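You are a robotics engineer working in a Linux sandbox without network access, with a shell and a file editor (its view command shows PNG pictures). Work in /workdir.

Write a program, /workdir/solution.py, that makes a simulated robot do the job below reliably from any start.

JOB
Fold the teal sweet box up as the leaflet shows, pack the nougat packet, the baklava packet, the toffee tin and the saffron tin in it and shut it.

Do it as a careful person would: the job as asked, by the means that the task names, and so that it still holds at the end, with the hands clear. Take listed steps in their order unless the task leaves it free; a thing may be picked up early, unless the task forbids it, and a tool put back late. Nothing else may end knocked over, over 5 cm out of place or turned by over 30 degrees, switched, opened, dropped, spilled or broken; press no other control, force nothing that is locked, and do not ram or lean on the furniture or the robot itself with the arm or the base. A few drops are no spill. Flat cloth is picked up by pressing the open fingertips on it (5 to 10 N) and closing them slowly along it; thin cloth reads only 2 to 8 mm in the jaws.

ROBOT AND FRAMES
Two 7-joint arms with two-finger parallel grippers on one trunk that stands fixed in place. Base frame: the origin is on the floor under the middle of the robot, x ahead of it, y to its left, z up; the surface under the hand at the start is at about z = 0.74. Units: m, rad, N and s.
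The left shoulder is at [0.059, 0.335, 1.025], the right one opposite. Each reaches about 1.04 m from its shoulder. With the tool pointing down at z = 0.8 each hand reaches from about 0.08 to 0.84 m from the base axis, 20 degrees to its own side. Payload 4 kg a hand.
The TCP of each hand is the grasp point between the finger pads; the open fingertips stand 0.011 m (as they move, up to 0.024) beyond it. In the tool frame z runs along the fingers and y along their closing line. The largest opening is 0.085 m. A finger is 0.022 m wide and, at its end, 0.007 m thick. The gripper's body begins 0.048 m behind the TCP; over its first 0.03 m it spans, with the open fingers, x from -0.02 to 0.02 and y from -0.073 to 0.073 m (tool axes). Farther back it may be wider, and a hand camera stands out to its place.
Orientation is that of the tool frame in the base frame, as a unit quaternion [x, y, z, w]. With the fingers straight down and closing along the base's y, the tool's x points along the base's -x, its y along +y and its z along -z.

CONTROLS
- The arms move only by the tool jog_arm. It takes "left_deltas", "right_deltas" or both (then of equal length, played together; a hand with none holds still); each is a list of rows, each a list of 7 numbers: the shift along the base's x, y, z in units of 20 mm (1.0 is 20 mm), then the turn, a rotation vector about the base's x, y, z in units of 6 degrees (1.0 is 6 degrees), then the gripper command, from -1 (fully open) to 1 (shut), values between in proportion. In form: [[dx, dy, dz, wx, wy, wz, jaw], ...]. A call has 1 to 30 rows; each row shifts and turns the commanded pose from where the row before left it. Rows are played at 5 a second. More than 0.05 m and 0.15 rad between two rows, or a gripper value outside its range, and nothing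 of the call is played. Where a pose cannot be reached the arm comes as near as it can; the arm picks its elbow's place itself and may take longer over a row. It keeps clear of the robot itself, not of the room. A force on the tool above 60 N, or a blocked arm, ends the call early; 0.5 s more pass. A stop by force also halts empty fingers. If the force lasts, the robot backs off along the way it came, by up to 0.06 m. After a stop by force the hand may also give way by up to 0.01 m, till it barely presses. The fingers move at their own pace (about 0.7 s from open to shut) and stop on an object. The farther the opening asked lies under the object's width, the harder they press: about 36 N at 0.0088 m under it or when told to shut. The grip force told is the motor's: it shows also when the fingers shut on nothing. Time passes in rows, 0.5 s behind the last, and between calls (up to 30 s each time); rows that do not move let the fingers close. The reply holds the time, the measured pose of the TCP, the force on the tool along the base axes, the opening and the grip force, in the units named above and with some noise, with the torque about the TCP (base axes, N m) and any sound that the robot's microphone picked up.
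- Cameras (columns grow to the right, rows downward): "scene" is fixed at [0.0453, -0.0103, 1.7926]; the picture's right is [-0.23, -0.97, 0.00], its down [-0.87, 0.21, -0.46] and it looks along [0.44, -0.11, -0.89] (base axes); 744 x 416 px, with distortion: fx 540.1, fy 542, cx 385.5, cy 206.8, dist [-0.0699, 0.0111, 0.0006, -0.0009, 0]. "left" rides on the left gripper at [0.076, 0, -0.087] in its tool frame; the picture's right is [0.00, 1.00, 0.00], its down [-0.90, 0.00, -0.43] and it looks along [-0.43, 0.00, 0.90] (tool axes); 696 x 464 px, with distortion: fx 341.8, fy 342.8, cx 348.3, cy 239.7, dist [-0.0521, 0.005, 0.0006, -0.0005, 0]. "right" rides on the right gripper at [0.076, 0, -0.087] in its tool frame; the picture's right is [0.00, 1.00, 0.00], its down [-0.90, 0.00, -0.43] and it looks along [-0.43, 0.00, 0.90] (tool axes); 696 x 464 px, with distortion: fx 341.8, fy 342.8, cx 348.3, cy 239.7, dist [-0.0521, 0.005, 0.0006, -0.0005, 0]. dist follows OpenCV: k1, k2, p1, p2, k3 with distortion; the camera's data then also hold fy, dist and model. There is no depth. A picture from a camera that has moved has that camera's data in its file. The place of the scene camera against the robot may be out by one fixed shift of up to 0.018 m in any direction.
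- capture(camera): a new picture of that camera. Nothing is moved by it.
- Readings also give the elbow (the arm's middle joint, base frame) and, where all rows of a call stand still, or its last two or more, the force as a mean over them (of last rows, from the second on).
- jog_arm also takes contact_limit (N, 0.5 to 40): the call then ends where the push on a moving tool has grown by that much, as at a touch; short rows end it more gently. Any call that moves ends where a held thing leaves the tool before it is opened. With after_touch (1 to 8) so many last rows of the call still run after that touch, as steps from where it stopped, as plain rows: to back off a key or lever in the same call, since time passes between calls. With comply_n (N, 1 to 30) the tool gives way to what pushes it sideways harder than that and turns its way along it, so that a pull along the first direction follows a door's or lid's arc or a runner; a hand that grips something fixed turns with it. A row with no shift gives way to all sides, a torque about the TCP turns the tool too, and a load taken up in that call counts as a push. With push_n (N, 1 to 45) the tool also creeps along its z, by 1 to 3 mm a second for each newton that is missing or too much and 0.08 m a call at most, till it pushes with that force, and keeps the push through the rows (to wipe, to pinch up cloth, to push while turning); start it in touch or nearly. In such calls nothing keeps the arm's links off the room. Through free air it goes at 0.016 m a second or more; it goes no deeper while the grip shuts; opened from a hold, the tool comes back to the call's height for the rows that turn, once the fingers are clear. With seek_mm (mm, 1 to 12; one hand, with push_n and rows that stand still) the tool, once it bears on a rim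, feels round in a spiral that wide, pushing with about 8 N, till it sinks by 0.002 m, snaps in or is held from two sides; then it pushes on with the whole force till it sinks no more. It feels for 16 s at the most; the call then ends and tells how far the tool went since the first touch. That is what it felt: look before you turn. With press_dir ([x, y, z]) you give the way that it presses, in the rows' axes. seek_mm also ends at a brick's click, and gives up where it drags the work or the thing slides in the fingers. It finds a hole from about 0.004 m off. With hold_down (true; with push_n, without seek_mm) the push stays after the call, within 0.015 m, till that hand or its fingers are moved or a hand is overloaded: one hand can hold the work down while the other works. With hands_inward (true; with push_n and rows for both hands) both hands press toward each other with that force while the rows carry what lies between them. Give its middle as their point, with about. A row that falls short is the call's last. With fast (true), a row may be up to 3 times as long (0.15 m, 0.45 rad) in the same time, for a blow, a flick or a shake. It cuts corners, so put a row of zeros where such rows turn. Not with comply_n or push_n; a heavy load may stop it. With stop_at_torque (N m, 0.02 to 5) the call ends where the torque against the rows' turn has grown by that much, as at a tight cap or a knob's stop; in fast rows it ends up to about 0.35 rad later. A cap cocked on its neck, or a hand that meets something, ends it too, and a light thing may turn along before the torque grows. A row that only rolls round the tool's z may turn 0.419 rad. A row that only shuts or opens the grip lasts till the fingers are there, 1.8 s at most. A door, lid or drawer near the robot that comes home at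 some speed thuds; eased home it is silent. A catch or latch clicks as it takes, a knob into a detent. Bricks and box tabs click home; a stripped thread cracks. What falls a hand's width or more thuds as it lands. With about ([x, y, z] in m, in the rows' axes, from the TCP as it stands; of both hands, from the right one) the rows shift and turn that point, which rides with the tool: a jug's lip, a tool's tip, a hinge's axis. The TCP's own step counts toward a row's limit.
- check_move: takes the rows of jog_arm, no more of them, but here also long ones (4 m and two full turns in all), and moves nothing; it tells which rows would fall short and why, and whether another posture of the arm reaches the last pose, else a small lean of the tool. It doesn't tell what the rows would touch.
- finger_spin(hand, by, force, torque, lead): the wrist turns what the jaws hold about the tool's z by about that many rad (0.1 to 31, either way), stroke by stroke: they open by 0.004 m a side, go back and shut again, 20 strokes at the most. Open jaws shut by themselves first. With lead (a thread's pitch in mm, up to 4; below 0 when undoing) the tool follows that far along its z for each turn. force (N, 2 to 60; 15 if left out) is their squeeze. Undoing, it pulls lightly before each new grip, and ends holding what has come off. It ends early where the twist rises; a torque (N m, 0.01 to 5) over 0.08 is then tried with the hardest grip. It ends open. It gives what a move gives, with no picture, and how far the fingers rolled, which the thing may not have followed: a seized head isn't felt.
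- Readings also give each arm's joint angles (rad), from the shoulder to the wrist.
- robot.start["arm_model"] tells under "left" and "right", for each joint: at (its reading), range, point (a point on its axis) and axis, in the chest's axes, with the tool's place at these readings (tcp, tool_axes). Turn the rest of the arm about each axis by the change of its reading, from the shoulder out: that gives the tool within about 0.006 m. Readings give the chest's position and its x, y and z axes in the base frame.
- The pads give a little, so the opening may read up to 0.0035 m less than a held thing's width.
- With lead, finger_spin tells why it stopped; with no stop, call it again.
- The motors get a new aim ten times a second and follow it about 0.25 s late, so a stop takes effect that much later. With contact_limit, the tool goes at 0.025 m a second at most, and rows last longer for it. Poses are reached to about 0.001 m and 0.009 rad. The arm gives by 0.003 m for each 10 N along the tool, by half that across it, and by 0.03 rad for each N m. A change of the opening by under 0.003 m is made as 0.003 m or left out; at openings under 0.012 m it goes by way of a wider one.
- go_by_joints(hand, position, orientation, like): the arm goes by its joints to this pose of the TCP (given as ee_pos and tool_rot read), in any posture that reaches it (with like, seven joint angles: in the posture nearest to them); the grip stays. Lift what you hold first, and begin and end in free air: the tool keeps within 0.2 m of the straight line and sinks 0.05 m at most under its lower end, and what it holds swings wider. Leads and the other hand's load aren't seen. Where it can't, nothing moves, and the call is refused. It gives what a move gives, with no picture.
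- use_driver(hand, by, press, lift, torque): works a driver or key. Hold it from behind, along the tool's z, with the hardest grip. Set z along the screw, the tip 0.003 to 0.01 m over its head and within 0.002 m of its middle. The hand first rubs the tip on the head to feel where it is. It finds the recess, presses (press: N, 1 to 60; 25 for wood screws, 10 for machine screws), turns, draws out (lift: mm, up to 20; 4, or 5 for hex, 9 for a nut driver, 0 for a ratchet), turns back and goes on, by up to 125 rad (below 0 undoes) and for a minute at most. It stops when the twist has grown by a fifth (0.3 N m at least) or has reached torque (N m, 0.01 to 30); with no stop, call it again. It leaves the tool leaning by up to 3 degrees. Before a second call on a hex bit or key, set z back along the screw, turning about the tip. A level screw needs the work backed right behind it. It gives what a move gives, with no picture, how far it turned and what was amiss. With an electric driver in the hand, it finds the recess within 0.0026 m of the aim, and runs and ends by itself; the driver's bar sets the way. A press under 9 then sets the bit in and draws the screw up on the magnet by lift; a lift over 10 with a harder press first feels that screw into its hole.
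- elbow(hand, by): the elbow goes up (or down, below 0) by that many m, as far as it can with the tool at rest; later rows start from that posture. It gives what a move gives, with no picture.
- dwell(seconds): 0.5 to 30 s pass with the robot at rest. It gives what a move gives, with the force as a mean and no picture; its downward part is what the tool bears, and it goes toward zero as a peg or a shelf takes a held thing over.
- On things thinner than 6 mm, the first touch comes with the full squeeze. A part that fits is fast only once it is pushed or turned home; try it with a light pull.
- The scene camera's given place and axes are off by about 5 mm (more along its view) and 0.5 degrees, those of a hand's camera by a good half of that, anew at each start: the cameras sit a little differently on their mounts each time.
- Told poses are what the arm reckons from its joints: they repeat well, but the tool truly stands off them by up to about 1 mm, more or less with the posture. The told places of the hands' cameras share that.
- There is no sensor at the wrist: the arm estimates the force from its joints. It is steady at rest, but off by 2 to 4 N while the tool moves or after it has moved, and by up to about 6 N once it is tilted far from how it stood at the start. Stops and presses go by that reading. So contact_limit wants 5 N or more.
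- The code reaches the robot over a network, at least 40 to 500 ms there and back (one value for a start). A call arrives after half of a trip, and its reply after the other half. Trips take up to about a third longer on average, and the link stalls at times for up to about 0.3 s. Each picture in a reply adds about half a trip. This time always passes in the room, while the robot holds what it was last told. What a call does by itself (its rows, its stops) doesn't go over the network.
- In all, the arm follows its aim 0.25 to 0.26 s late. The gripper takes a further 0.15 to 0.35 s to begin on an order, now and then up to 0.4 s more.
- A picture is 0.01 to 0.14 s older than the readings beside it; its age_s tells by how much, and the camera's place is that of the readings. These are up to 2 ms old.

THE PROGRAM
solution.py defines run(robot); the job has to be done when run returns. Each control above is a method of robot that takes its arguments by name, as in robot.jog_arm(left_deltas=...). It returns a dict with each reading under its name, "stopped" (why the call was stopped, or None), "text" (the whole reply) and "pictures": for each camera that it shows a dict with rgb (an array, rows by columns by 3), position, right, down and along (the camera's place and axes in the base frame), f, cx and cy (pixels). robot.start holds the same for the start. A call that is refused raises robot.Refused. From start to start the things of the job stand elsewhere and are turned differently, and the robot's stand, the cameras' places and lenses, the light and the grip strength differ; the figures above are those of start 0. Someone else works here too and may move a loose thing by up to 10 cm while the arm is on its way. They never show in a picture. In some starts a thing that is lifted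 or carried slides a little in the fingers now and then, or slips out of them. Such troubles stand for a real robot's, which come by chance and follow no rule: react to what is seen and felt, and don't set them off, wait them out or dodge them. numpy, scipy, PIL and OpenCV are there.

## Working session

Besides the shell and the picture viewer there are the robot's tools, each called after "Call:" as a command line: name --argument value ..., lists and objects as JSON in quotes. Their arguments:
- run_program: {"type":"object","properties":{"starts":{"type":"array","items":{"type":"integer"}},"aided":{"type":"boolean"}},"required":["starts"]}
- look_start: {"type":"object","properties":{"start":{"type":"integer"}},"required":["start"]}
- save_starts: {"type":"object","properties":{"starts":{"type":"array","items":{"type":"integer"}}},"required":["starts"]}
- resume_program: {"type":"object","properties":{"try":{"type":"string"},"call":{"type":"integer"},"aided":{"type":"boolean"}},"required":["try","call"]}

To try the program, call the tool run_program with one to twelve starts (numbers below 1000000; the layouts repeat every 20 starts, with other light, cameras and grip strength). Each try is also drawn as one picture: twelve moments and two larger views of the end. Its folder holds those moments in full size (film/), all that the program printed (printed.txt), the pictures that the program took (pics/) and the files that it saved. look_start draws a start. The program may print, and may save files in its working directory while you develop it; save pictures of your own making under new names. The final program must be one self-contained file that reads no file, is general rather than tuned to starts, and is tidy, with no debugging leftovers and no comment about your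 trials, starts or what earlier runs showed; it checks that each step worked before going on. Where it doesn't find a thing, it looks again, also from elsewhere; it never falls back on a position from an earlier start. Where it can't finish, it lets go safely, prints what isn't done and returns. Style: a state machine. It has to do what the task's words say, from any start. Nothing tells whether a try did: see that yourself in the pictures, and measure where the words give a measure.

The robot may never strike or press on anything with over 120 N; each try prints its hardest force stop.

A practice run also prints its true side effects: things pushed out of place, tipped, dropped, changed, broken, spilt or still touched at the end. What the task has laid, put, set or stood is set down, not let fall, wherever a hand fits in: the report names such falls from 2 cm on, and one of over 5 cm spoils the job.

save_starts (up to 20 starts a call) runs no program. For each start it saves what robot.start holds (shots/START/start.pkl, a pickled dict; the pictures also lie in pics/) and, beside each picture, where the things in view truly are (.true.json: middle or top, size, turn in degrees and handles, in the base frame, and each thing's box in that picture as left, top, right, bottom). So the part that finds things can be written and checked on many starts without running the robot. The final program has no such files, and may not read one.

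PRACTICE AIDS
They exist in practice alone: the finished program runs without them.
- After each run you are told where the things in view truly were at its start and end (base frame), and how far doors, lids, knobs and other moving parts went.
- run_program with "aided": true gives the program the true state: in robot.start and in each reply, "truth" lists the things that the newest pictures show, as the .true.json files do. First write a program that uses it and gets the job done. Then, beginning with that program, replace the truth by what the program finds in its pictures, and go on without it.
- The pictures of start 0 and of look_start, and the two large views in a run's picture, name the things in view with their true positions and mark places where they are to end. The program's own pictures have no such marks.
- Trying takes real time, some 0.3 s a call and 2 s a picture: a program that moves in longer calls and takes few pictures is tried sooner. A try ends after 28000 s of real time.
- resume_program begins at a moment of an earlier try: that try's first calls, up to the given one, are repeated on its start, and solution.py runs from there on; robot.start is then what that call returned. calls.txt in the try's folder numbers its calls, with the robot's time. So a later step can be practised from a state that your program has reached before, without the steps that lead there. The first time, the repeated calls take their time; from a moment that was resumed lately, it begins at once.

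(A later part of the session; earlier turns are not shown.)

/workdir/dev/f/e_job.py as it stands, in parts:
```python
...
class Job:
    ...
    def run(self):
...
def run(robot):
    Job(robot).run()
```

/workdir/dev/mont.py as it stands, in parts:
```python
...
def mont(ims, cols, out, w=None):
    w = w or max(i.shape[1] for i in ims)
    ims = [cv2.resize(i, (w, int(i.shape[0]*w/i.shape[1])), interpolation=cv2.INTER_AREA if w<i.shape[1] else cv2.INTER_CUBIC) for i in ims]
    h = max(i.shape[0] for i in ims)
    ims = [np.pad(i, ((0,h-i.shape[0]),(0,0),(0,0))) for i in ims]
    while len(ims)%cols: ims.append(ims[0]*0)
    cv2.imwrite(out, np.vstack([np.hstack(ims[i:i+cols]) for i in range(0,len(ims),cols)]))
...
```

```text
truly, parts that move: teal sweet box wall top turns from 90 (shut) to 0 (open) degrees: -0 at the start, -0 to 94.2 on the way, 92.4 at the end; teal sweet box inner wall turns from 90 (shut) to 0 (open) degrees: 0 at the start, 0 to 121 on the way, 86.8 at the end; teal sweet box front wall turns from 90 (shut) to 0 (open) degrees: -0 at the start, -0 to 91.2 on the way, 89.4 at the end; teal sweet box left front ear turns from 90 (shut) to 0 (open) degrees: -0 at the start, -0 to 164.9 on the way, 89.6 at the end; teal sweet box right front ear turns from 90 (shut) to 0 (open) degrees: -0 at the start, -0 to 171 on the way, 89.6 at the end; teal sweet box left side turns from 90 (shut) to 0 (open) degrees: 0 at the start, 0 to 90.2 on the way, 89.5 at the end; teal sweet box right side turns from 90 (shut) to 0 (open) degrees: 0 at the start, 0 to 89.7 on the way, 89.5 at the end; teal sweet box right lid wing turns from 90 (shut) to 0 (open) degrees: 0 at the start, 0 to 90 on the way, 87.8 at the end
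Setback in packing the sweets: stopped in row 7 (right hand): the held thing left the tool; the commanded pose is now the measured one
The box is folded, packed and shut.

start 123: the program ran to its end; ended at 570 s after 333 calls; force stops 0; side effects: none; picture: runs/057_start123/film.png
truly, at the start (base frame, m): teal sweet box middle [0.461, 0.033, 0.745], turned 180.0 degrees; nougat packet middle [0.528, 0.402, 0.752], turned 55.0 degrees; teal sweet box inside top [0.461, 0.031, 0.747], turned 180.0 degrees; baklava packet middle [0.358, -0.402, 0.754], turned -55.0 degrees; toffee tin middle [0.428, 0.268, 0.753], turned 12.0 degrees; saffron tin middle [0.56, -0.407, 0.753], turned 102.0 degrees; teal sweet box inner wall middle [0.461, 0.203, 0.745], turned to 0.0 degrees (shut 90.0, open 0.0); teal sweet box wall top middle [0.461, 0.176, 0.745], turned to -0.0 degrees (shut 90.0, open 0.0); teal sweet box front wall middle [0.461, 0.149, 0.745], turned to -0.0 degrees (shut 90.0, open 0.0); teal sweet box left front ear middle [0.582, 0.15, 0.745], turned to -0.0 degrees (shut 90.0, open 0.0); teal sweet box right front ear middle [0.341, 0.151, 0.745], turned to -0.0 degrees (shut 90.0, open 0.0); teal sweet box left side middle [0.582, 0.033, 0.745], turned to 0.0 degrees (shut 90.0, open 0.0); teal sweet box lid middle [0.461, -0.193, 0.745], turned to 0.0 degrees (shut 90.0, open 0.0); teal sweet box back wall middle [0.461, -0.083, 0.745], turned to -0.0 degrees (shut 90.0, open 0.0); teal sweet box right lid wing middle [0.35, -0.196, 0.745], turned to 0.0 degrees (shut 90.0, open 0.0); teal sweet box right back ear middle [0.34, -0.082, 0.745], turned to 0.0 degrees (shut 90.0, open 0.0)
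truly, at the end (base frame, m): teal sweet box middle [0.463, 0.032, 0.745], turned 179.0 degrees; teal sweet box inside top [0.463, 0.031, 0.747], turned 179.0 degrees; teal sweet box wall top middle [0.464, 0.121, 0.793], turned to 91.1 degrees (shut 90.0, open 0.0); teal sweet box front wall middle [0.464, 0.124, 0.77], turned to 89.4 degrees (shut 90.0, open 0.0); teal sweet box inner wall middle [0.464, 0.117, 0.77], turned to 88.1 degrees (shut 90.0, open 0.0); teal sweet box lid flap middle [0.464, 0.112, 0.77], turned to 85.9 degrees (shut 90.0, open 0.0); teal sweet box back wall middle [0.461, -0.06, 0.77], turned to 87.4 degrees (shut 90.0, open 0.0); teal sweet box left back ear middle [0.531, -0.057, 0.77], turned to 89.5 degrees (shut 90.0, open 0.0); teal sweet box lid middle [0.463, 0.025, 0.792], turned to 93.7 degrees (shut 90.0, open 0.0); teal sweet box left side middle [0.559, 0.031, 0.77], turned to 89.4 degrees (shut 90.0, open 0.0); teal sweet box left lid wing middle [0.555, 0.026, 0.773], turned to 87.8 degrees (shut 90.0, open 0.0); grey work mat middle [0.461, -0.027, 0.742], turned -90.0 degrees; teal sweet box right lid wing middle [0.37, 0.03, 0.773], turned to 87.8 degrees (shut 90.0, open 0.0); teal sweet box right side middle [0.366, 0.034, 0.77], turned to 89.4 degrees (shut 90.0, open 0.0); box leaflet middle [0.777, -0.055, 0.873], turned -89.0 degrees
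truly, parts that move: teal sweet box inner wall turns from 90 (shut) to 0 (open) degrees: 0 at the start, 0 to 117.8 on the way, 88.1 at the end; teal sweet box wall top turns from 90 (shut) to 0 (open) degrees: -0 at the start, -0 to 92.3 on the way, 91.1 at the end; teal sweet box front wall turns from 90 (shut) to 0 (open) degrees: -0 at the start, -0 to 90.8 on the way, 89.4 at the end; teal sweet box left front ear turns from 90 (shut) to 0 (open) degrees: -0 at the start, -0 to 166.5 on the way, 89.6 at the end; teal sweet box right front ear turns from 90 (shut) to 0 (open) degrees: -0 at the start, -0 to 172 on the way, 89.6 at the end; teal sweet box left side turns from 90 (shut) to 0 (open) degrees: 0 at the start, 0 to 90 on the way, 89.4 at the end; teal sweet box lid turns from 90 (shut) to 0 (open) degrees: 0 at the start, -1.7 to 93.7 on the way, 93.7 at the end; teal sweet box back wall turns from 90 (shut) to 0 (open) degrees: -0 at the start, -0.2 to 90.5 on the way, 87.4 at the end
Setback in packing the sweets: stopped in row 4 (left hand): the held thing left the tool; the commanded pose is now the measured one
Setback in packing the sweets: stopped in row 2 (left hand): the held thing left the tool; the commanded pose is now the measured one
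The box is folded, packed and shut.
```

```bash
cd /workdir/dev; cat mont.py; ls ../runs/057_start112/pics | grep png | tail -22; tail -32 ../runs/057_start112/calls.txt | cut -c1-90
```

```text
import sys, cv2, numpy as np
def mont(ims, cols, out, w=None):
    w = w or max(i.shape[1] for i in ims)
    ims = [cv2.resize(i, (w, int(i.shape[0]*w/i.shape[1])), interpolation=cv2.INTER_AREA if w<i.shape[1] else cv2.INTER_CUBIC) for i in ims]
    h = max(i.shape[0] for i in ims)
    ims = [np.pad(i, ((0,h-i.shape[0]),(0,0),(0,0))) for i in ims]
    while len(ims)%cols: ims.append(ims[0]*0)
    cv2.imwrite(out, np.vstack([np.hstack(ims[i:i+cols]) for i in range(0,len(ims),cols)]))
if __name__=='__main__':
    cols, w = int(sys.argv[1]), int(sys.argv[2])
    ims=[]
    for p in sys.argv[3:]:
        i=cv2.imread(p); cv2.putText(i,'/'.join(p.split('/')[-3::2]),(5,18),0,0.55,(0,0,255),2); ims.append(i)
    mont(ims, cols, '/workdir/tmp/m.png', w)
268_left.png
272_left.png
274_scene.png
275_left.png
276_right.png
278_right.png
280_right.png
291_scene.png
292_right.png
296_right.png
298_scene.png
299_left.png
300_right.png
311_scene.png
312_left.png
313_right.png
315_scene.png
316_left.png
317_right.png
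321_scene.png
322_left.png
323_right.png
268 445.8 s capture
269 446.1 s capture
270 447.5 s jog_arm
271 450.9 s jog_arm
272 454.2 s jog_arm
273 454.4 s capture
274 462.2 s jog_arm
275 462.4 s capture
276 462.7 s capture
277 463.1 s capture
278 464.8 s jog_arm
279 468.9 s jog_arm
280 473.8 s jog_arm
281 476.1 s jog_arm
282 478.6 s jog_arm
283 480.7 s jog_arm
284 482.6 s jog_arm
285 485.9 s jog_arm
286 488.1 s dwell
287 488.3 s capture
288 488.6 s capture
289 489.1 s capture
290 492.3 s jog_arm
291 492.5 s capture
292 492.8 s capture
293 493.1 s capture
294 496.6 s jog_arm
295 498.6 s jog_arm
296 500.8 s dwell
297 501.0 s capture
298 501.4 s capture
299 501.7 s capture
```

```bash
cd /workdir/dev; cat > packed.py <<'E'
"""Montage: the picture after the last sweet was set down, and the last scene picture, of each try of a run."""
import sys,glob,cv2,json,numpy as np
from mont import mont
ims=[]
for d in sorted(glob.glob(f'/workdir/runs/{sys.argv[1]}_*')):
    P=sorted(glob.glob(d+'/pics/*.png'))
    i=max(k for k in range(1,len(P)-1) if 'scene' not in P[k] and 'scene' in P[k+1] and 'scene' not in P[k-1] and k>=2 and 'scene' in P[k-2] and P[k-1][-9:]==P[k][-9:])
    im=cv2.imread(P[i]); cv2.putText(im,d[-8:],(5,28),0,1,(0,0,255),2); ims.append(im)
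mont(ims,4,'/workdir/tmp/m.png',400)
E
python3 packed.py 057
```

```text
(no output)
```

View /workdir/tmp/m.png

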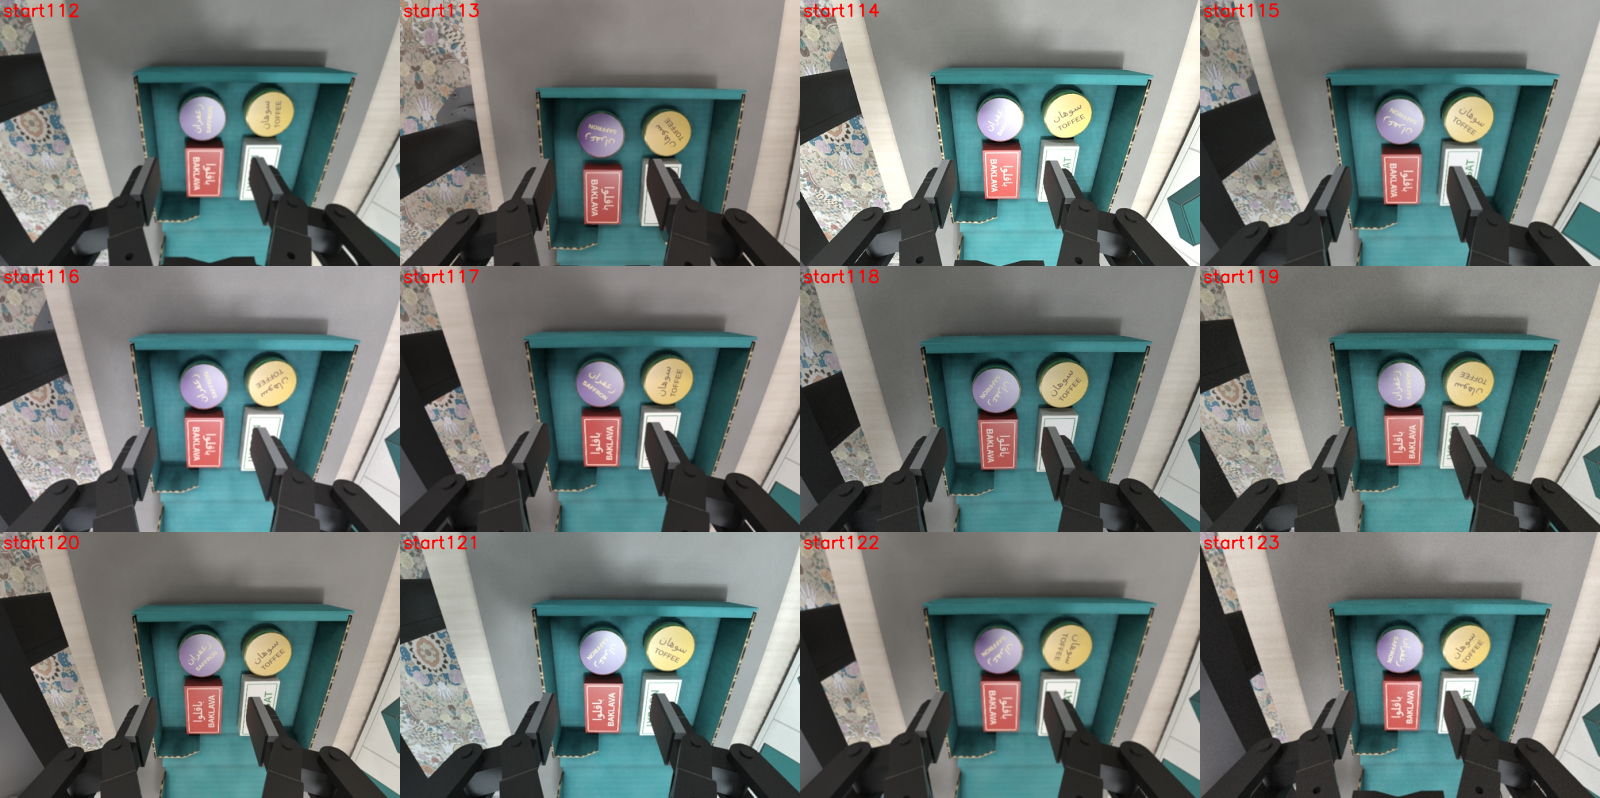

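View /workdir/runs/057_start120/film.png

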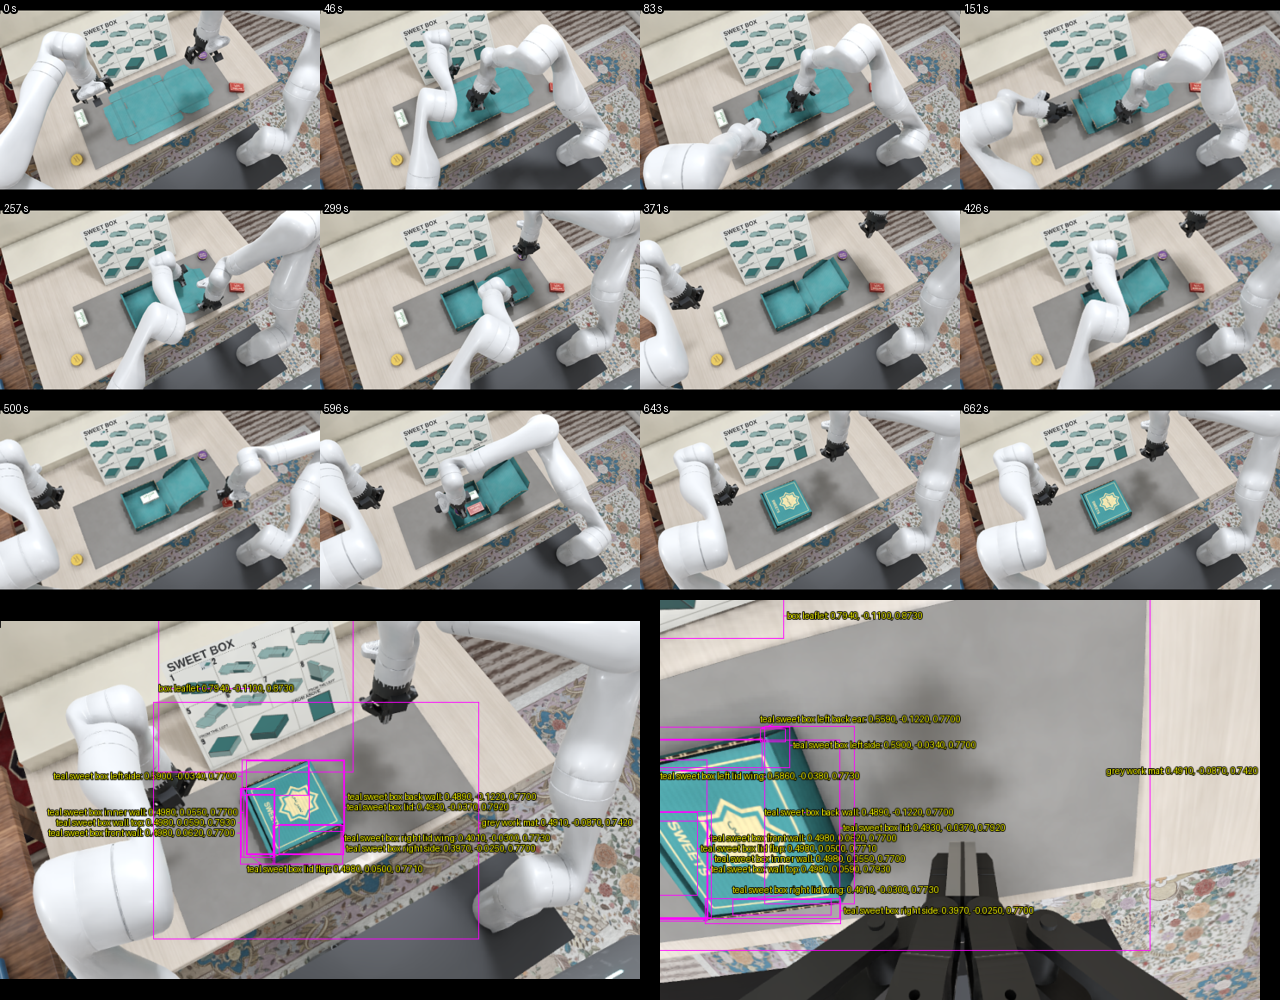

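```bash
cd /workdir/dev; cmp ../solution.py old/f057/solution.py && echo same
```

```text
same
```

Call:
run_program --starts '[124,125,126,127,128,129,130,131,145,146,149,150]' --aided false

```text
start 124: the program ran to its end; ended at 546 s after 325 calls; force stops 0; side effects: none; picture: runs/058_start124/film.png
truly, at the start (base frame, m): teal sweet box middle [0.447, 0.043, 0.745], turned 180.0 degrees; nougat packet middle [0.382, 0.39, 0.753], turned -159.0 degrees; teal sweet box inside top [0.447, 0.041, 0.747], turned 180.0 degrees; baklava packet middle [0.491, -0.435, 0.752], turned 58.0 degrees; toffee tin middle [0.503, 0.393, 0.752], turned -148.0 degrees; saffron tin middle [0.401, -0.362, 0.753], turned 63.0 degrees; teal sweet box left lid wing middle [0.557, -0.187, 0.745], turned to 0.0 degrees (shut 90.0, open 0.0); teal sweet box lid middle [0.446, -0.183, 0.745], turned to 0.0 degrees (shut 90.0, open 0.0); teal sweet box lid flap middle [0.446, -0.289, 0.745], turned to 0.0 degrees (shut 90.0, open 0.0); teal sweet box left back ear middle [0.567, -0.073, 0.745], turned to 0.0 degrees (shut 90.0, open 0.0); teal sweet box back wall middle [0.447, -0.073, 0.745], turned to -0.0 degrees (shut 90.0, open 0.0); teal sweet box inner wall middle [0.448, 0.213, 0.745], turned to 0.0 degrees (shut 90.0, open 0.0); teal sweet box wall top middle [0.448, 0.186, 0.745], turned to -0.0 degrees (shut 90.0, open 0.0); teal sweet box front wall middle [0.448, 0.159, 0.745], turned to -0.0 degrees (shut 90.0, open 0.0); teal sweet box right lid wing middle [0.335, -0.186, 0.745], turned to 0.0 degrees (shut 90.0, open 0.0); box leaflet middle [0.743, -0.041, 0.873], turned -93.0 degrees
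truly, at the end (base frame, m): teal sweet box middle [0.449, 0.043, 0.745], turned 179.0 degrees; teal sweet box inside top [0.449, 0.041, 0.747], turned 179.0 degrees; teal sweet box wall top middle [0.449, 0.131, 0.793], turned to 91.8 degrees (shut 90.0, open 0.0); teal sweet box front wall middle [0.449, 0.135, 0.77], turned to 89.4 degrees (shut 90.0, open 0.0); teal sweet box inner wall middle [0.449, 0.127, 0.77], turned to 87.3 degrees (shut 90.0, open 0.0); teal sweet box lid flap middle [0.449, 0.123, 0.77], turned to 85.9 degrees (shut 90.0, open 0.0); teal sweet box back wall middle [0.448, -0.05, 0.77], turned to 87.4 degrees (shut 90.0, open 0.0); teal sweet box left back ear middle [0.517, -0.046, 0.77], turned to 89.4 degrees (shut 90.0, open 0.0); teal sweet box lid middle [0.449, 0.036, 0.792], turned to 93.8 degrees (shut 90.0, open 0.0); teal sweet box left side middle [0.545, 0.042, 0.77], turned to 89.4 degrees (shut 90.0, open 0.0); teal sweet box left lid wing middle [0.541, 0.038, 0.773], turned to 87.8 degrees (shut 90.0, open 0.0); grey work mat middle [0.447, -0.017, 0.742], turned -90.0 degrees; teal sweet box right lid wing middle [0.356, 0.039, 0.773], turned to 87.8 degrees (shut 90.0, open 0.0); teal sweet box right side middle [0.352, 0.044, 0.77], turned to 89.4 degrees (shut 90.0, open 0.0); box leaflet middle [0.743, -0.041, 0.873], turned -93.0 degrees
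truly, parts that move: teal sweet box left lid wing turns from 90 (shut) to 0 (open) degrees: 0 at the start, 0 to 87.8 on the way, 87.8 at the end; teal sweet box lid turns from 90 (shut) to 0 (open) degrees: 0 at the start, -5.5 to 93.8 on the way, 93.8 at the end; teal sweet box lid flap turns from 90 (shut) to 0 (open) degrees: 0 at the start, 0 to 103.3 on the way, 85.9 at the end; teal sweet box left back ear turns from 90 (shut) to 0 (open) degrees: 0 at the start, 0 to 172 on the way, 89.4 at the end; teal sweet box back wall turns from 90 (shut) to 0 (open) degrees: -0 at the start, -0.4 to 90.5 on the way, 87.4 at the end; teal sweet box inner wall turns from 90 (shut) to 0 (open) degrees: 0 at the start, 0 to 121.7 on the way, 87.3 at the end; teal sweet box wall top turns from 90 (shut) to 0 (open) degrees: -0 at the start, -0 to 93.8 on the way, 91.8 at the end; teal sweet box front wall turns from 90 (shut) to 0 (open) degrees: -0 at the start, -0 to 91.7 on the way, 89.4 at the end
Setback in packing the sweets: stopped in row 7 (right hand): the held thing left the tool; the commanded pose is now the measured one
The box is folded, packed and shut.

start 125: the program ran to its end; ended at 458 s after 297 calls; force stops 0; side effects: none; picture: runs/058_start125/film.png
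truly, at the start (base frame, m): teal sweet box middle [0.649, 0.129, 0.745], turned 177.0 degrees; nougat packet middle [0.604, 0.546, 0.75], turned 36.0 degrees; teal sweet box inside top [0.649, 0.128, 0.747], turned 177.0 degrees; baklava packet middle [0.611, -0.377, 0.75], turned 9.0 degrees; toffee tin middle [0.731, 0.431, 0.753], turned 42.0 degrees; saffron tin middle [0.658, -0.282, 0.753], turned -64.0 degrees; teal sweet box right lid wing middle [0.528, -0.095, 0.745], turned to 0.0 degrees (shut 90.0, open 0.0); teal sweet box lid flap middle [0.634, -0.203, 0.745], turned to 0.0 degrees (shut 90.0, open 0.0); teal sweet box lid middle [0.639, -0.097, 0.745], turned to 0.0 degrees (shut 90.0, open 0.0); teal sweet box right front ear middle [0.533, 0.252, 0.745], turned to -0.0 degrees (shut 90.0, open 0.0); teal sweet box right back ear middle [0.523, 0.02, 0.745], turned to 0.0 degrees (shut 90.0, open 0.0); teal sweet box right side middle [0.528, 0.135, 0.745], turned to 0.0 degrees (shut 90.0, open 0.0); teal sweet box back wall middle [0.644, 0.014, 0.745], turned to -0.0 degrees (shut 90.0, open 0.0); teal sweet box front wall middle [0.654, 0.245, 0.745], turned to -0.0 degrees (shut 90.0, open 0.0); teal sweet box wall top middle [0.655, 0.272, 0.745], turned to -0.0 degrees (shut 90.0, open 0.0); teal sweet box inner wall middle [0.656, 0.299, 0.745], turned to 0.0 degrees (shut 90.0, open 0.0)
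truly, at the end (base frame, m): teal sweet box middle [0.646, 0.131, 0.745], turned 176.0 degrees; teal sweet box inside top [0.646, 0.13, 0.747], turned 176.0 degrees; teal sweet box wall top middle [0.652, 0.22, 0.794], turned to 90.4 degrees (shut 90.0, open 0.0); teal sweet box front wall middle [0.653, 0.223, 0.77], turned to 89.4 degrees (shut 90.0, open 0.0); teal sweet box inner wall middle [0.652, 0.216, 0.77], turned to 88.7 degrees (shut 90.0, open 0.0); teal sweet box lid flap middle [0.652, 0.211, 0.77], turned to 85.9 degrees (shut 90.0, open 0.0); teal sweet box back wall middle [0.64, 0.039, 0.77], turned to 87.4 degrees (shut 90.0, open 0.0); teal sweet box left back ear middle [0.71, 0.038, 0.77], turned to 89.5 degrees (shut 90.0, open 0.0); teal sweet box lid middle [0.646, 0.124, 0.792], turned to 93.8 degrees (shut 90.0, open 0.0); grey work mat middle [0.646, 0.07, 0.742], turned -93.0 degrees; teal sweet box left side middle [0.743, 0.125, 0.77], turned to 89.4 degrees (shut 90.0, open 0.0); teal sweet box left lid wing middle [0.739, 0.121, 0.773], turned to 87.8 degrees (shut 90.0, open 0.0); teal sweet box right lid wing middle [0.554, 0.133, 0.773], turned to 87.8 degrees (shut 90.0, open 0.0); teal sweet box right side middle [0.55, 0.138, 0.77], turned to 89.4 degrees (shut 90.0, open 0.0); box leaflet middle [0.956, 0.076, 0.873], turned -90.0 degrees
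truly, parts that move: teal sweet box right lid wing turns from 90 (shut) to 0 (open) degrees: 0 at the start, 0 to 89.6 on the way, 87.8 at the end; teal sweet box lid flap turns from 90 (shut) to 0 (open) degrees: 0 at the start, 0 to 99.2 on the way, 85.9 at the end; teal sweet box lid turns from 90 (shut) to 0 (open) degrees: 0 at the start, -3.6 to 93.8 on the way, 93.8 at the end; teal sweet box right front ear turns from 90 (shut) to 0 (open) degrees: -0 at the start, -0 to 172 on the way, 89.6 at the end; teal sweet box right back ear turns from 90 (shut) to 0 (open) degrees: 0 at the start, 0 to 172 on the way, 89.3 at the end; teal sweet box right side turns from 90 (shut) to 0 (open) degrees: 0 at the start, 0 to 90.1 on the way, 89.4 at the end; teal sweet box back wall turns from 90 (shut) to 0 (open) degrees: -0 at the start, -0.2 to 90.5 on the way, 87.4 at the end; teal sweet box front wall turns from 90 (shut) to 0 (open) degrees: -0 at the start, -0 to 90.6 on the way, 89.4 at the end
The box is folded, packed and shut.

start 126: the program ran to its end; ended at 528 s after 302 calls; force stops 0; side effects: none; picture: runs/058_start126/film.png
truly, at the start (base frame, m): teal sweet box middle [0.462, 0.139, 0.745], turned 179.0 degrees; nougat packet middle [0.45, 0.523, 0.75], turned 88.0 degrees; teal sweet box inside top [0.462, 0.137, 0.747], turned 179.0 degrees; baklava packet middle [0.594, -0.229, 0.754], turned -132.0 degrees; toffee tin middle [0.306, 0.348, 0.753], turned -168.0 degrees; saffron tin middle [0.296, -0.258, 0.753], turned -161.0 degrees; teal sweet box inner wall middle [0.465, 0.309, 0.745], turned to 0.0 degrees (shut 90.0, open 0.0); teal sweet box right lid wing middle [0.347, -0.089, 0.745], turned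 to 0.0 degrees (shut 90.0, open 0.0); teal sweet box wall top middle [0.465, 0.282, 0.745], turned to -0.0 degrees (shut 90.0, open 0.0); teal sweet box right back ear middle [0.34, 0.026, 0.745], turned to 0.0 degrees (shut 90.0, open 0.0); teal sweet box lid middle [0.458, -0.087, 0.745], turned to 0.0 degrees (shut 90.0, open 0.0); teal sweet box front wall middle [0.464, 0.255, 0.745], turned to -0.0 degrees (shut 90.0, open 0.0); teal sweet box back wall middle [0.46, 0.023, 0.745], turned to -0.0 degrees (shut 90.0, open 0.0); teal sweet box left front ear middle [0.585, 0.254, 0.745], turned to -0.0 degrees (shut 90.0, open 0.0); grey work mat middle [0.461, 0.079, 0.742], turned -91.0 degrees; teal sweet box lid flap middle [0.456, -0.193, 0.745], turned to 0.0 degrees (shut 90.0, open 0.0)
truly, at the end (base frame, m): teal sweet box middle [0.461, 0.136, 0.745], turned 178.0 degrees; teal sweet box inside top [0.461, 0.134, 0.747], turned 178.0 degrees; teal sweet box wall top middle [0.463, 0.224, 0.793], turned to 93.5 degrees (shut 90.0, open 0.0); teal sweet box front wall middle [0.463, 0.228, 0.77], turned to 89.4 degrees (shut 90.0, open 0.0); teal sweet box inner wall middle [0.463, 0.221, 0.769], turned to 85.7 degrees (shut 90.0, open 0.0); teal sweet box lid flap middle [0.463, 0.216, 0.77], turned to 85.8 degrees (shut 90.0, open 0.0); teal sweet box back wall middle [0.458, 0.043, 0.77], turned to 87.4 degrees (shut 90.0, open 0.0); teal sweet box left back ear middle [0.528, 0.046, 0.77], turned to 89.4 degrees (shut 90.0, open 0.0); teal sweet box lid middle [0.461, 0.129, 0.791], turned to 93.9 degrees (shut 90.0, open 0.0); teal sweet box left side middle [0.558, 0.133, 0.77], turned to 89.6 degrees (shut 90.0, open 0.0); teal sweet box left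 lid wing middle [0.554, 0.129, 0.773], turned to 87.8 degrees (shut 90.0, open 0.0); grey work mat middle [0.461, 0.079, 0.742], turned -91.0 degrees; teal sweet box right lid wing middle [0.368, 0.134, 0.773], turned to 87.8 degrees (shut 90.0, open 0.0); teal sweet box right side middle [0.364, 0.139, 0.77], turned to 89.6 degrees (shut 90.0, open 0.0); box leaflet middle [0.769, 0.047, 0.873], turned -86.0 degrees
truly, parts that move: teal sweet box inner wall turns from 90 (shut) to 0 (open) degrees: 0 at the start, -1.1 to 109.2 on the way, 85.7 at the end; teal sweet box right lid wing turns from 90 (shut) to 0 (open) degrees: 0 at the start, 0 to 89.9 on the way, 87.8 at the end; teal sweet box wall top turns from 90 (shut) to 0 (open) degrees: -0 at the start, -0 to 114.3 on the way, 93.5 at the end; teal sweet box right back ear turns from 90 (shut) to 0 (open) degrees: 0 at the start, 0 to 172 on the way, 89.4 at the end; teal sweet box lid turns from 90 (shut) to 0 (open) degrees: 0 at the start, -1.1 to 93.9 on the way, 93.9 at the end; teal sweet box front wall turns from 90 (shut) to 0 (open) degrees: -0 at the start, -0 to 90.6 on the way, 89.4 at the end; teal sweet box back wall turns from 90 (shut) to 0 (open) degrees: -0 at the start, -0 to 90.5 on the way, 87.4 at the end; teal sweet box left front ear turns from 90 (shut) to 0 (open) degrees: -0 at the start, -0 to 164.6 on the way, 89.6 at the end
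The box is folded, packed and shut.

start 127: the program ran to its end; ended at 721 s after 509 calls; force stops 0; side effects: nougat packet was let fall 5 cm into its place; picture: runs/058_start127/film.png
truly, at the start (base frame, m): teal sweet box middle [0.656, 0.044, 0.745], turned 179.0 degrees; nougat packet middle [0.564, 0.391, 0.753], turned -37.0 degrees; teal sweet box inside top [0.656, 0.042, 0.747], turned 179.0 degrees; baklava packet middle [0.486, -0.383, 0.754], turned 114.0 degrees; toffee tin middle [0.724, 0.28, 0.753], turned -132.0 degrees; saffron tin middle [0.571, -0.39, 0.753], turned -74.0 degrees; teal sweet box right lid wing middle [0.543, -0.184, 0.745], turned to 0.0 degrees (shut 90.0, open 0.0); teal sweet box right back ear middle [0.535, -0.07, 0.745], turned to 0.0 degrees (shut 90.0, open 0.0); teal sweet box lid middle [0.654, -0.182, 0.745], turned to 0.0 degrees (shut 90.0, open 0.0); teal sweet box back wall middle [0.655, -0.072, 0.745], turned to -0.0 degrees (shut 90.0, open 0.0); teal sweet box lid flap middle [0.653, -0.288, 0.745], turned to 0.0 degrees (shut 90.0, open 0.0); teal sweet box right front ear middle [0.537, 0.163, 0.745], turned to -0.0 degrees (shut 90.0, open 0.0); grey work mat middle [0.656, -0.016, 0.742], turned -91.0 degrees; teal sweet box right side middle [0.536, 0.045, 0.745], turned to 0.0 degrees (shut 90.0, open 0.0); teal sweet box inner wall middle [0.658, 0.214, 0.745], turned to 0.0 degrees (shut 90.0, open 0.0); teal sweet box wall top middle [0.658, 0.187, 0.745], turned to -0.0 degrees (shut 90.0, open 0.0)
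truly, at the end (base frame, m): teal sweet box middle [0.661, 0.045, 0.745], turned 179.0 degrees; nougat packet middle [0.651, 0.105, 0.784], turned 89.0 degrees; teal sweet box inside top [0.661, 0.044, 0.747], turned 179.0 degrees; baklava packet middle [0.627, 0.015, 0.757], turned -91.0 degrees; toffee tin middle [0.76, 0.245, 0.753], turned -122.0 degrees; saffron tin middle [0.571, -0.39, 0.753], turned -74.0 degrees; teal sweet box lid flap middle [0.656, -0.247, 0.869], turned to 44.0 degrees (shut 90.0, open 0.0); teal sweet box wall top middle [0.663, 0.134, 0.793], turned to 91.5 degrees (shut 90.0, open 0.0); teal sweet box front wall middle [0.663, 0.137, 0.77], turned to 89.4 degrees (shut 90.0, open 0.0); teal sweet box inner wall middle [0.663, 0.13, 0.77], turned to 87.7 degrees (shut 90.0, open 0.0); teal sweet box right front ear middle [0.596, 0.135, 0.77], turned to 89.6 degrees (shut 90.0, open 0.0); teal sweet box left side middle [0.758, 0.043, 0.77], turned to 89.3 degrees (shut 90.0, open 0.0); teal sweet box left lid wing middle [0.751, -0.161, 0.827], turned to 85.1 degrees (shut 90.0, open 0.0); teal sweet box lid middle [0.657, -0.165, 0.809], turned to -0.7 degrees (shut 90.0, open 0.0); teal sweet box right lid wing middle [0.564, -0.157, 0.827], turned to 86.0 degrees (shut 90.0, open 0.0); teal sweet box right side middle [0.565, 0.047, 0.77], turned to 89.3 degrees (shut 90.0, open 0.0)
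truly, parts that move: teal sweet box right lid wing turns from 90 (shut) to 0 (open) degrees: 0 at the start, 0 to 90 on the way, 86 at the end; teal sweet box right back ear turns from 90 (shut) to 0 (open) degrees: 0 at the start, 0 to 172 on the way, 89 at the end; teal sweet box lid turns from 90 (shut) to 0 (open) degrees: 0 at the start, -1 to 10.4 on the way, -0.7 at the end; teal sweet box back wall turns from 90 (shut) to 0 (open) degrees: -0 at the start, -0 to 30.2 on the way, 28.8 at the end; teal sweet box lid flap turns from 90 (shut) to 0 (open) degrees: 0 at the start, 0 to 44.1 on the way, 44 at the end; teal sweet box right front ear turns from 90 (shut) to 0 (open) degrees: -0 at the start, -0 to 170.9 on the way, 89.6 at the end; teal sweet box right side turns from 90 (shut) to 0 (open) degrees: 0 at the start, 0 to 90.2 on the way, 89.3 at the end; teal sweet box inner wall turns from 90 (shut) to 0 (open) degrees: 0 at the start, 0 to 109.7 on the way, 87.7 at the end
Setback in packing the sweets: stopped in row 7 (left hand): the held thing left the tool; the commanded pose is now the measured one
Setback in packing the sweets: stopped in row 8 (left hand): the held thing left the tool; the commanded pose is now the measured one
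Setback in packing the sweets: the nougat packet isn't where it was seen
Setback in packing the sweets: the nougat packet isn't where it was seen
Setback in packing the sweets: the nougat packet isn't where it was seen
Setback in packing the sweets: the nougat packet isn't where it was seen
Setback in packing the sweets: the nougat packet isn't where it was seen
Setback in packing the sweets: the nougat packet isn't where it was seen
Setback in packing the sweets: the toffee tin doesn't go into its place
Setback in packing the sweets: stopped in row 4 (left hand): the held thing left the tool; the commanded pose is now the measured one
Setback in packing the sweets: the toffee tin doesn't go into its place
Setback in packing the sweets: the toffee tin doesn't go into its place
Not done: packing the nougat packet, packing the toffee tin, packing the saffron tin, closing the lid and tucking its flap in, pressing the lid home

start 128: the program ran to its end; ended at 442 s after 299 calls; force stops 0; side effects: none; picture: runs/058_start128/film.png
truly, at the start (base frame, m): teal sweet box middle [0.565, -0.034, 0.745], turned -180.0 degrees; nougat packet middle [0.457, 0.372, 0.75], turned -128.0 degrees; teal sweet box inside top [0.565, -0.035, 0.747], turned -180.0 degrees; baklava packet middle [0.681, -0.492, 0.753], turned -10.0 degrees; toffee tin middle [0.676, 0.264, 0.753], turned -12.0 degrees; saffron tin middle [0.577, -0.496, 0.752], turned 167.0 degrees; teal sweet box inner wall middle [0.564, 0.136, 0.745], turned to 0.0 degrees (shut 90.0, open 0.0); teal sweet box wall top middle [0.564, 0.11, 0.745], turned to -0.0 degrees (shut 90.0, open 0.0); teal sweet box right lid wing middle [0.455, -0.263, 0.745], turned to 0.0 degrees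 (shut 90.0, open 0.0); teal sweet box front wall middle [0.564, 0.082, 0.745], turned to -0.0 degrees (shut 90.0, open 0.0); teal sweet box right front ear middle [0.444, 0.083, 0.745], turned to -0.0 degrees (shut 90.0, open 0.0); teal sweet box lid middle [0.566, -0.26, 0.745], turned to 0.0 degrees (shut 90.0, open 0.0); teal sweet box lid flap middle [0.566, -0.366, 0.745], turned to 0.0 degrees (shut 90.0, open 0.0); teal sweet box right back ear middle [0.445, -0.149, 0.745], turned to 0.0 degrees (shut 90.0, open 0.0); teal sweet box back wall middle [0.565, -0.149, 0.745], turned to -0.0 degrees (shut 90.0, open 0.0); teal sweet box left front ear middle [0.685, 0.084, 0.745], turned to -0.0 degrees (shut 90.0, open 0.0)
truly, at the end (base frame, m): teal sweet box middle [0.567, -0.031, 0.745], turned -180.0 degrees; teal sweet box inside top [0.567, -0.033, 0.747], turned -180.0 degrees; teal sweet box wall top middle [0.566, 0.058, 0.794], turned to 89.5 degrees (shut 90.0, open 0.0); teal sweet box front wall middle [0.566, 0.061, 0.77], turned to 89.4 degrees (shut 90.0, open 0.0); teal sweet box inner wall middle [0.566, 0.054, 0.77], turned to 89.6 degrees (shut 90.0, open 0.0); teal sweet box lid flap middle [0.567, 0.049, 0.771], turned to 86.1 degrees (shut 90.0, open 0.0); teal sweet box back wall middle [0.567, -0.124, 0.77], turned to 87.4 degrees (shut 90.0, open 0.0); teal sweet box left back ear middle [0.637, -0.119, 0.77], turned to 89.5 degrees (shut 90.0, open 0.0); teal sweet box lid middle [0.567, -0.038, 0.792], turned to 93.5 degrees (shut 90.0, open 0.0); grey work mat middle [0.565, -0.093, 0.742], turned -90.0 degrees; teal sweet box left side middle [0.664, -0.031, 0.77], turned to 89.3 degrees (shut 90.0, open 0.0); teal sweet box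 left lid wing middle [0.66, -0.035, 0.773], turned to 87.7 degrees (shut 90.0, open 0.0); teal sweet box right lid wing middle [0.474, -0.036, 0.773], turned to 87.7 degrees (shut 90.0, open 0.0); teal sweet box right side middle [0.47, -0.031, 0.77], turned to 89.3 degrees (shut 90.0, open 0.0); box leaflet middle [0.863, -0.064, 0.873], turned -93.0 degrees
truly, parts that move: teal sweet box inner wall turns from 90 (shut) to 0 (open) degrees: 0 at the start, 0 to 120.7 on the way, 89.6 at the end; teal sweet box wall top turns from 90 (shut) to 0 (open) degrees: -0 at the start, -0 to 90.9 on the way, 89.5 at the end; teal sweet box right lid wing turns from 90 (shut) to 0 (open) degrees: 0 at the start, 0 to 90 on the way, 87.7 at the end; teal sweet box front wall turns from 90 (shut) to 0 (open) degrees: -0 at the start, -0 to 91.1 on the way, 89.4 at the end; teal sweet box right front ear turns from 90 (shut) to 0 (open) degrees: -0 at the start, -0 to 171.5 on the way, 89.6 at the end; teal sweet box lid turns from 90 (shut) to 0 (open) degrees: 0 at the start, -1.1 to 93.5 on the way, 93.5 at the end; teal sweet box lid flap turns from 90 (shut) to 0 (open) degrees: 0 at the start, 0 to 98.4 on the way, 86.1 at the end; teal sweet box right back ear turns from 90 (shut) to 0 (open) degrees: 0 at the start, 0 to 172 on the way, 89.3 at the end
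The box is folded, packed and shut.

start 129: the program ran to its end; ended at 512 s after 300 calls; force stops 0; side effects: none; picture: runs/058_start129/film.png
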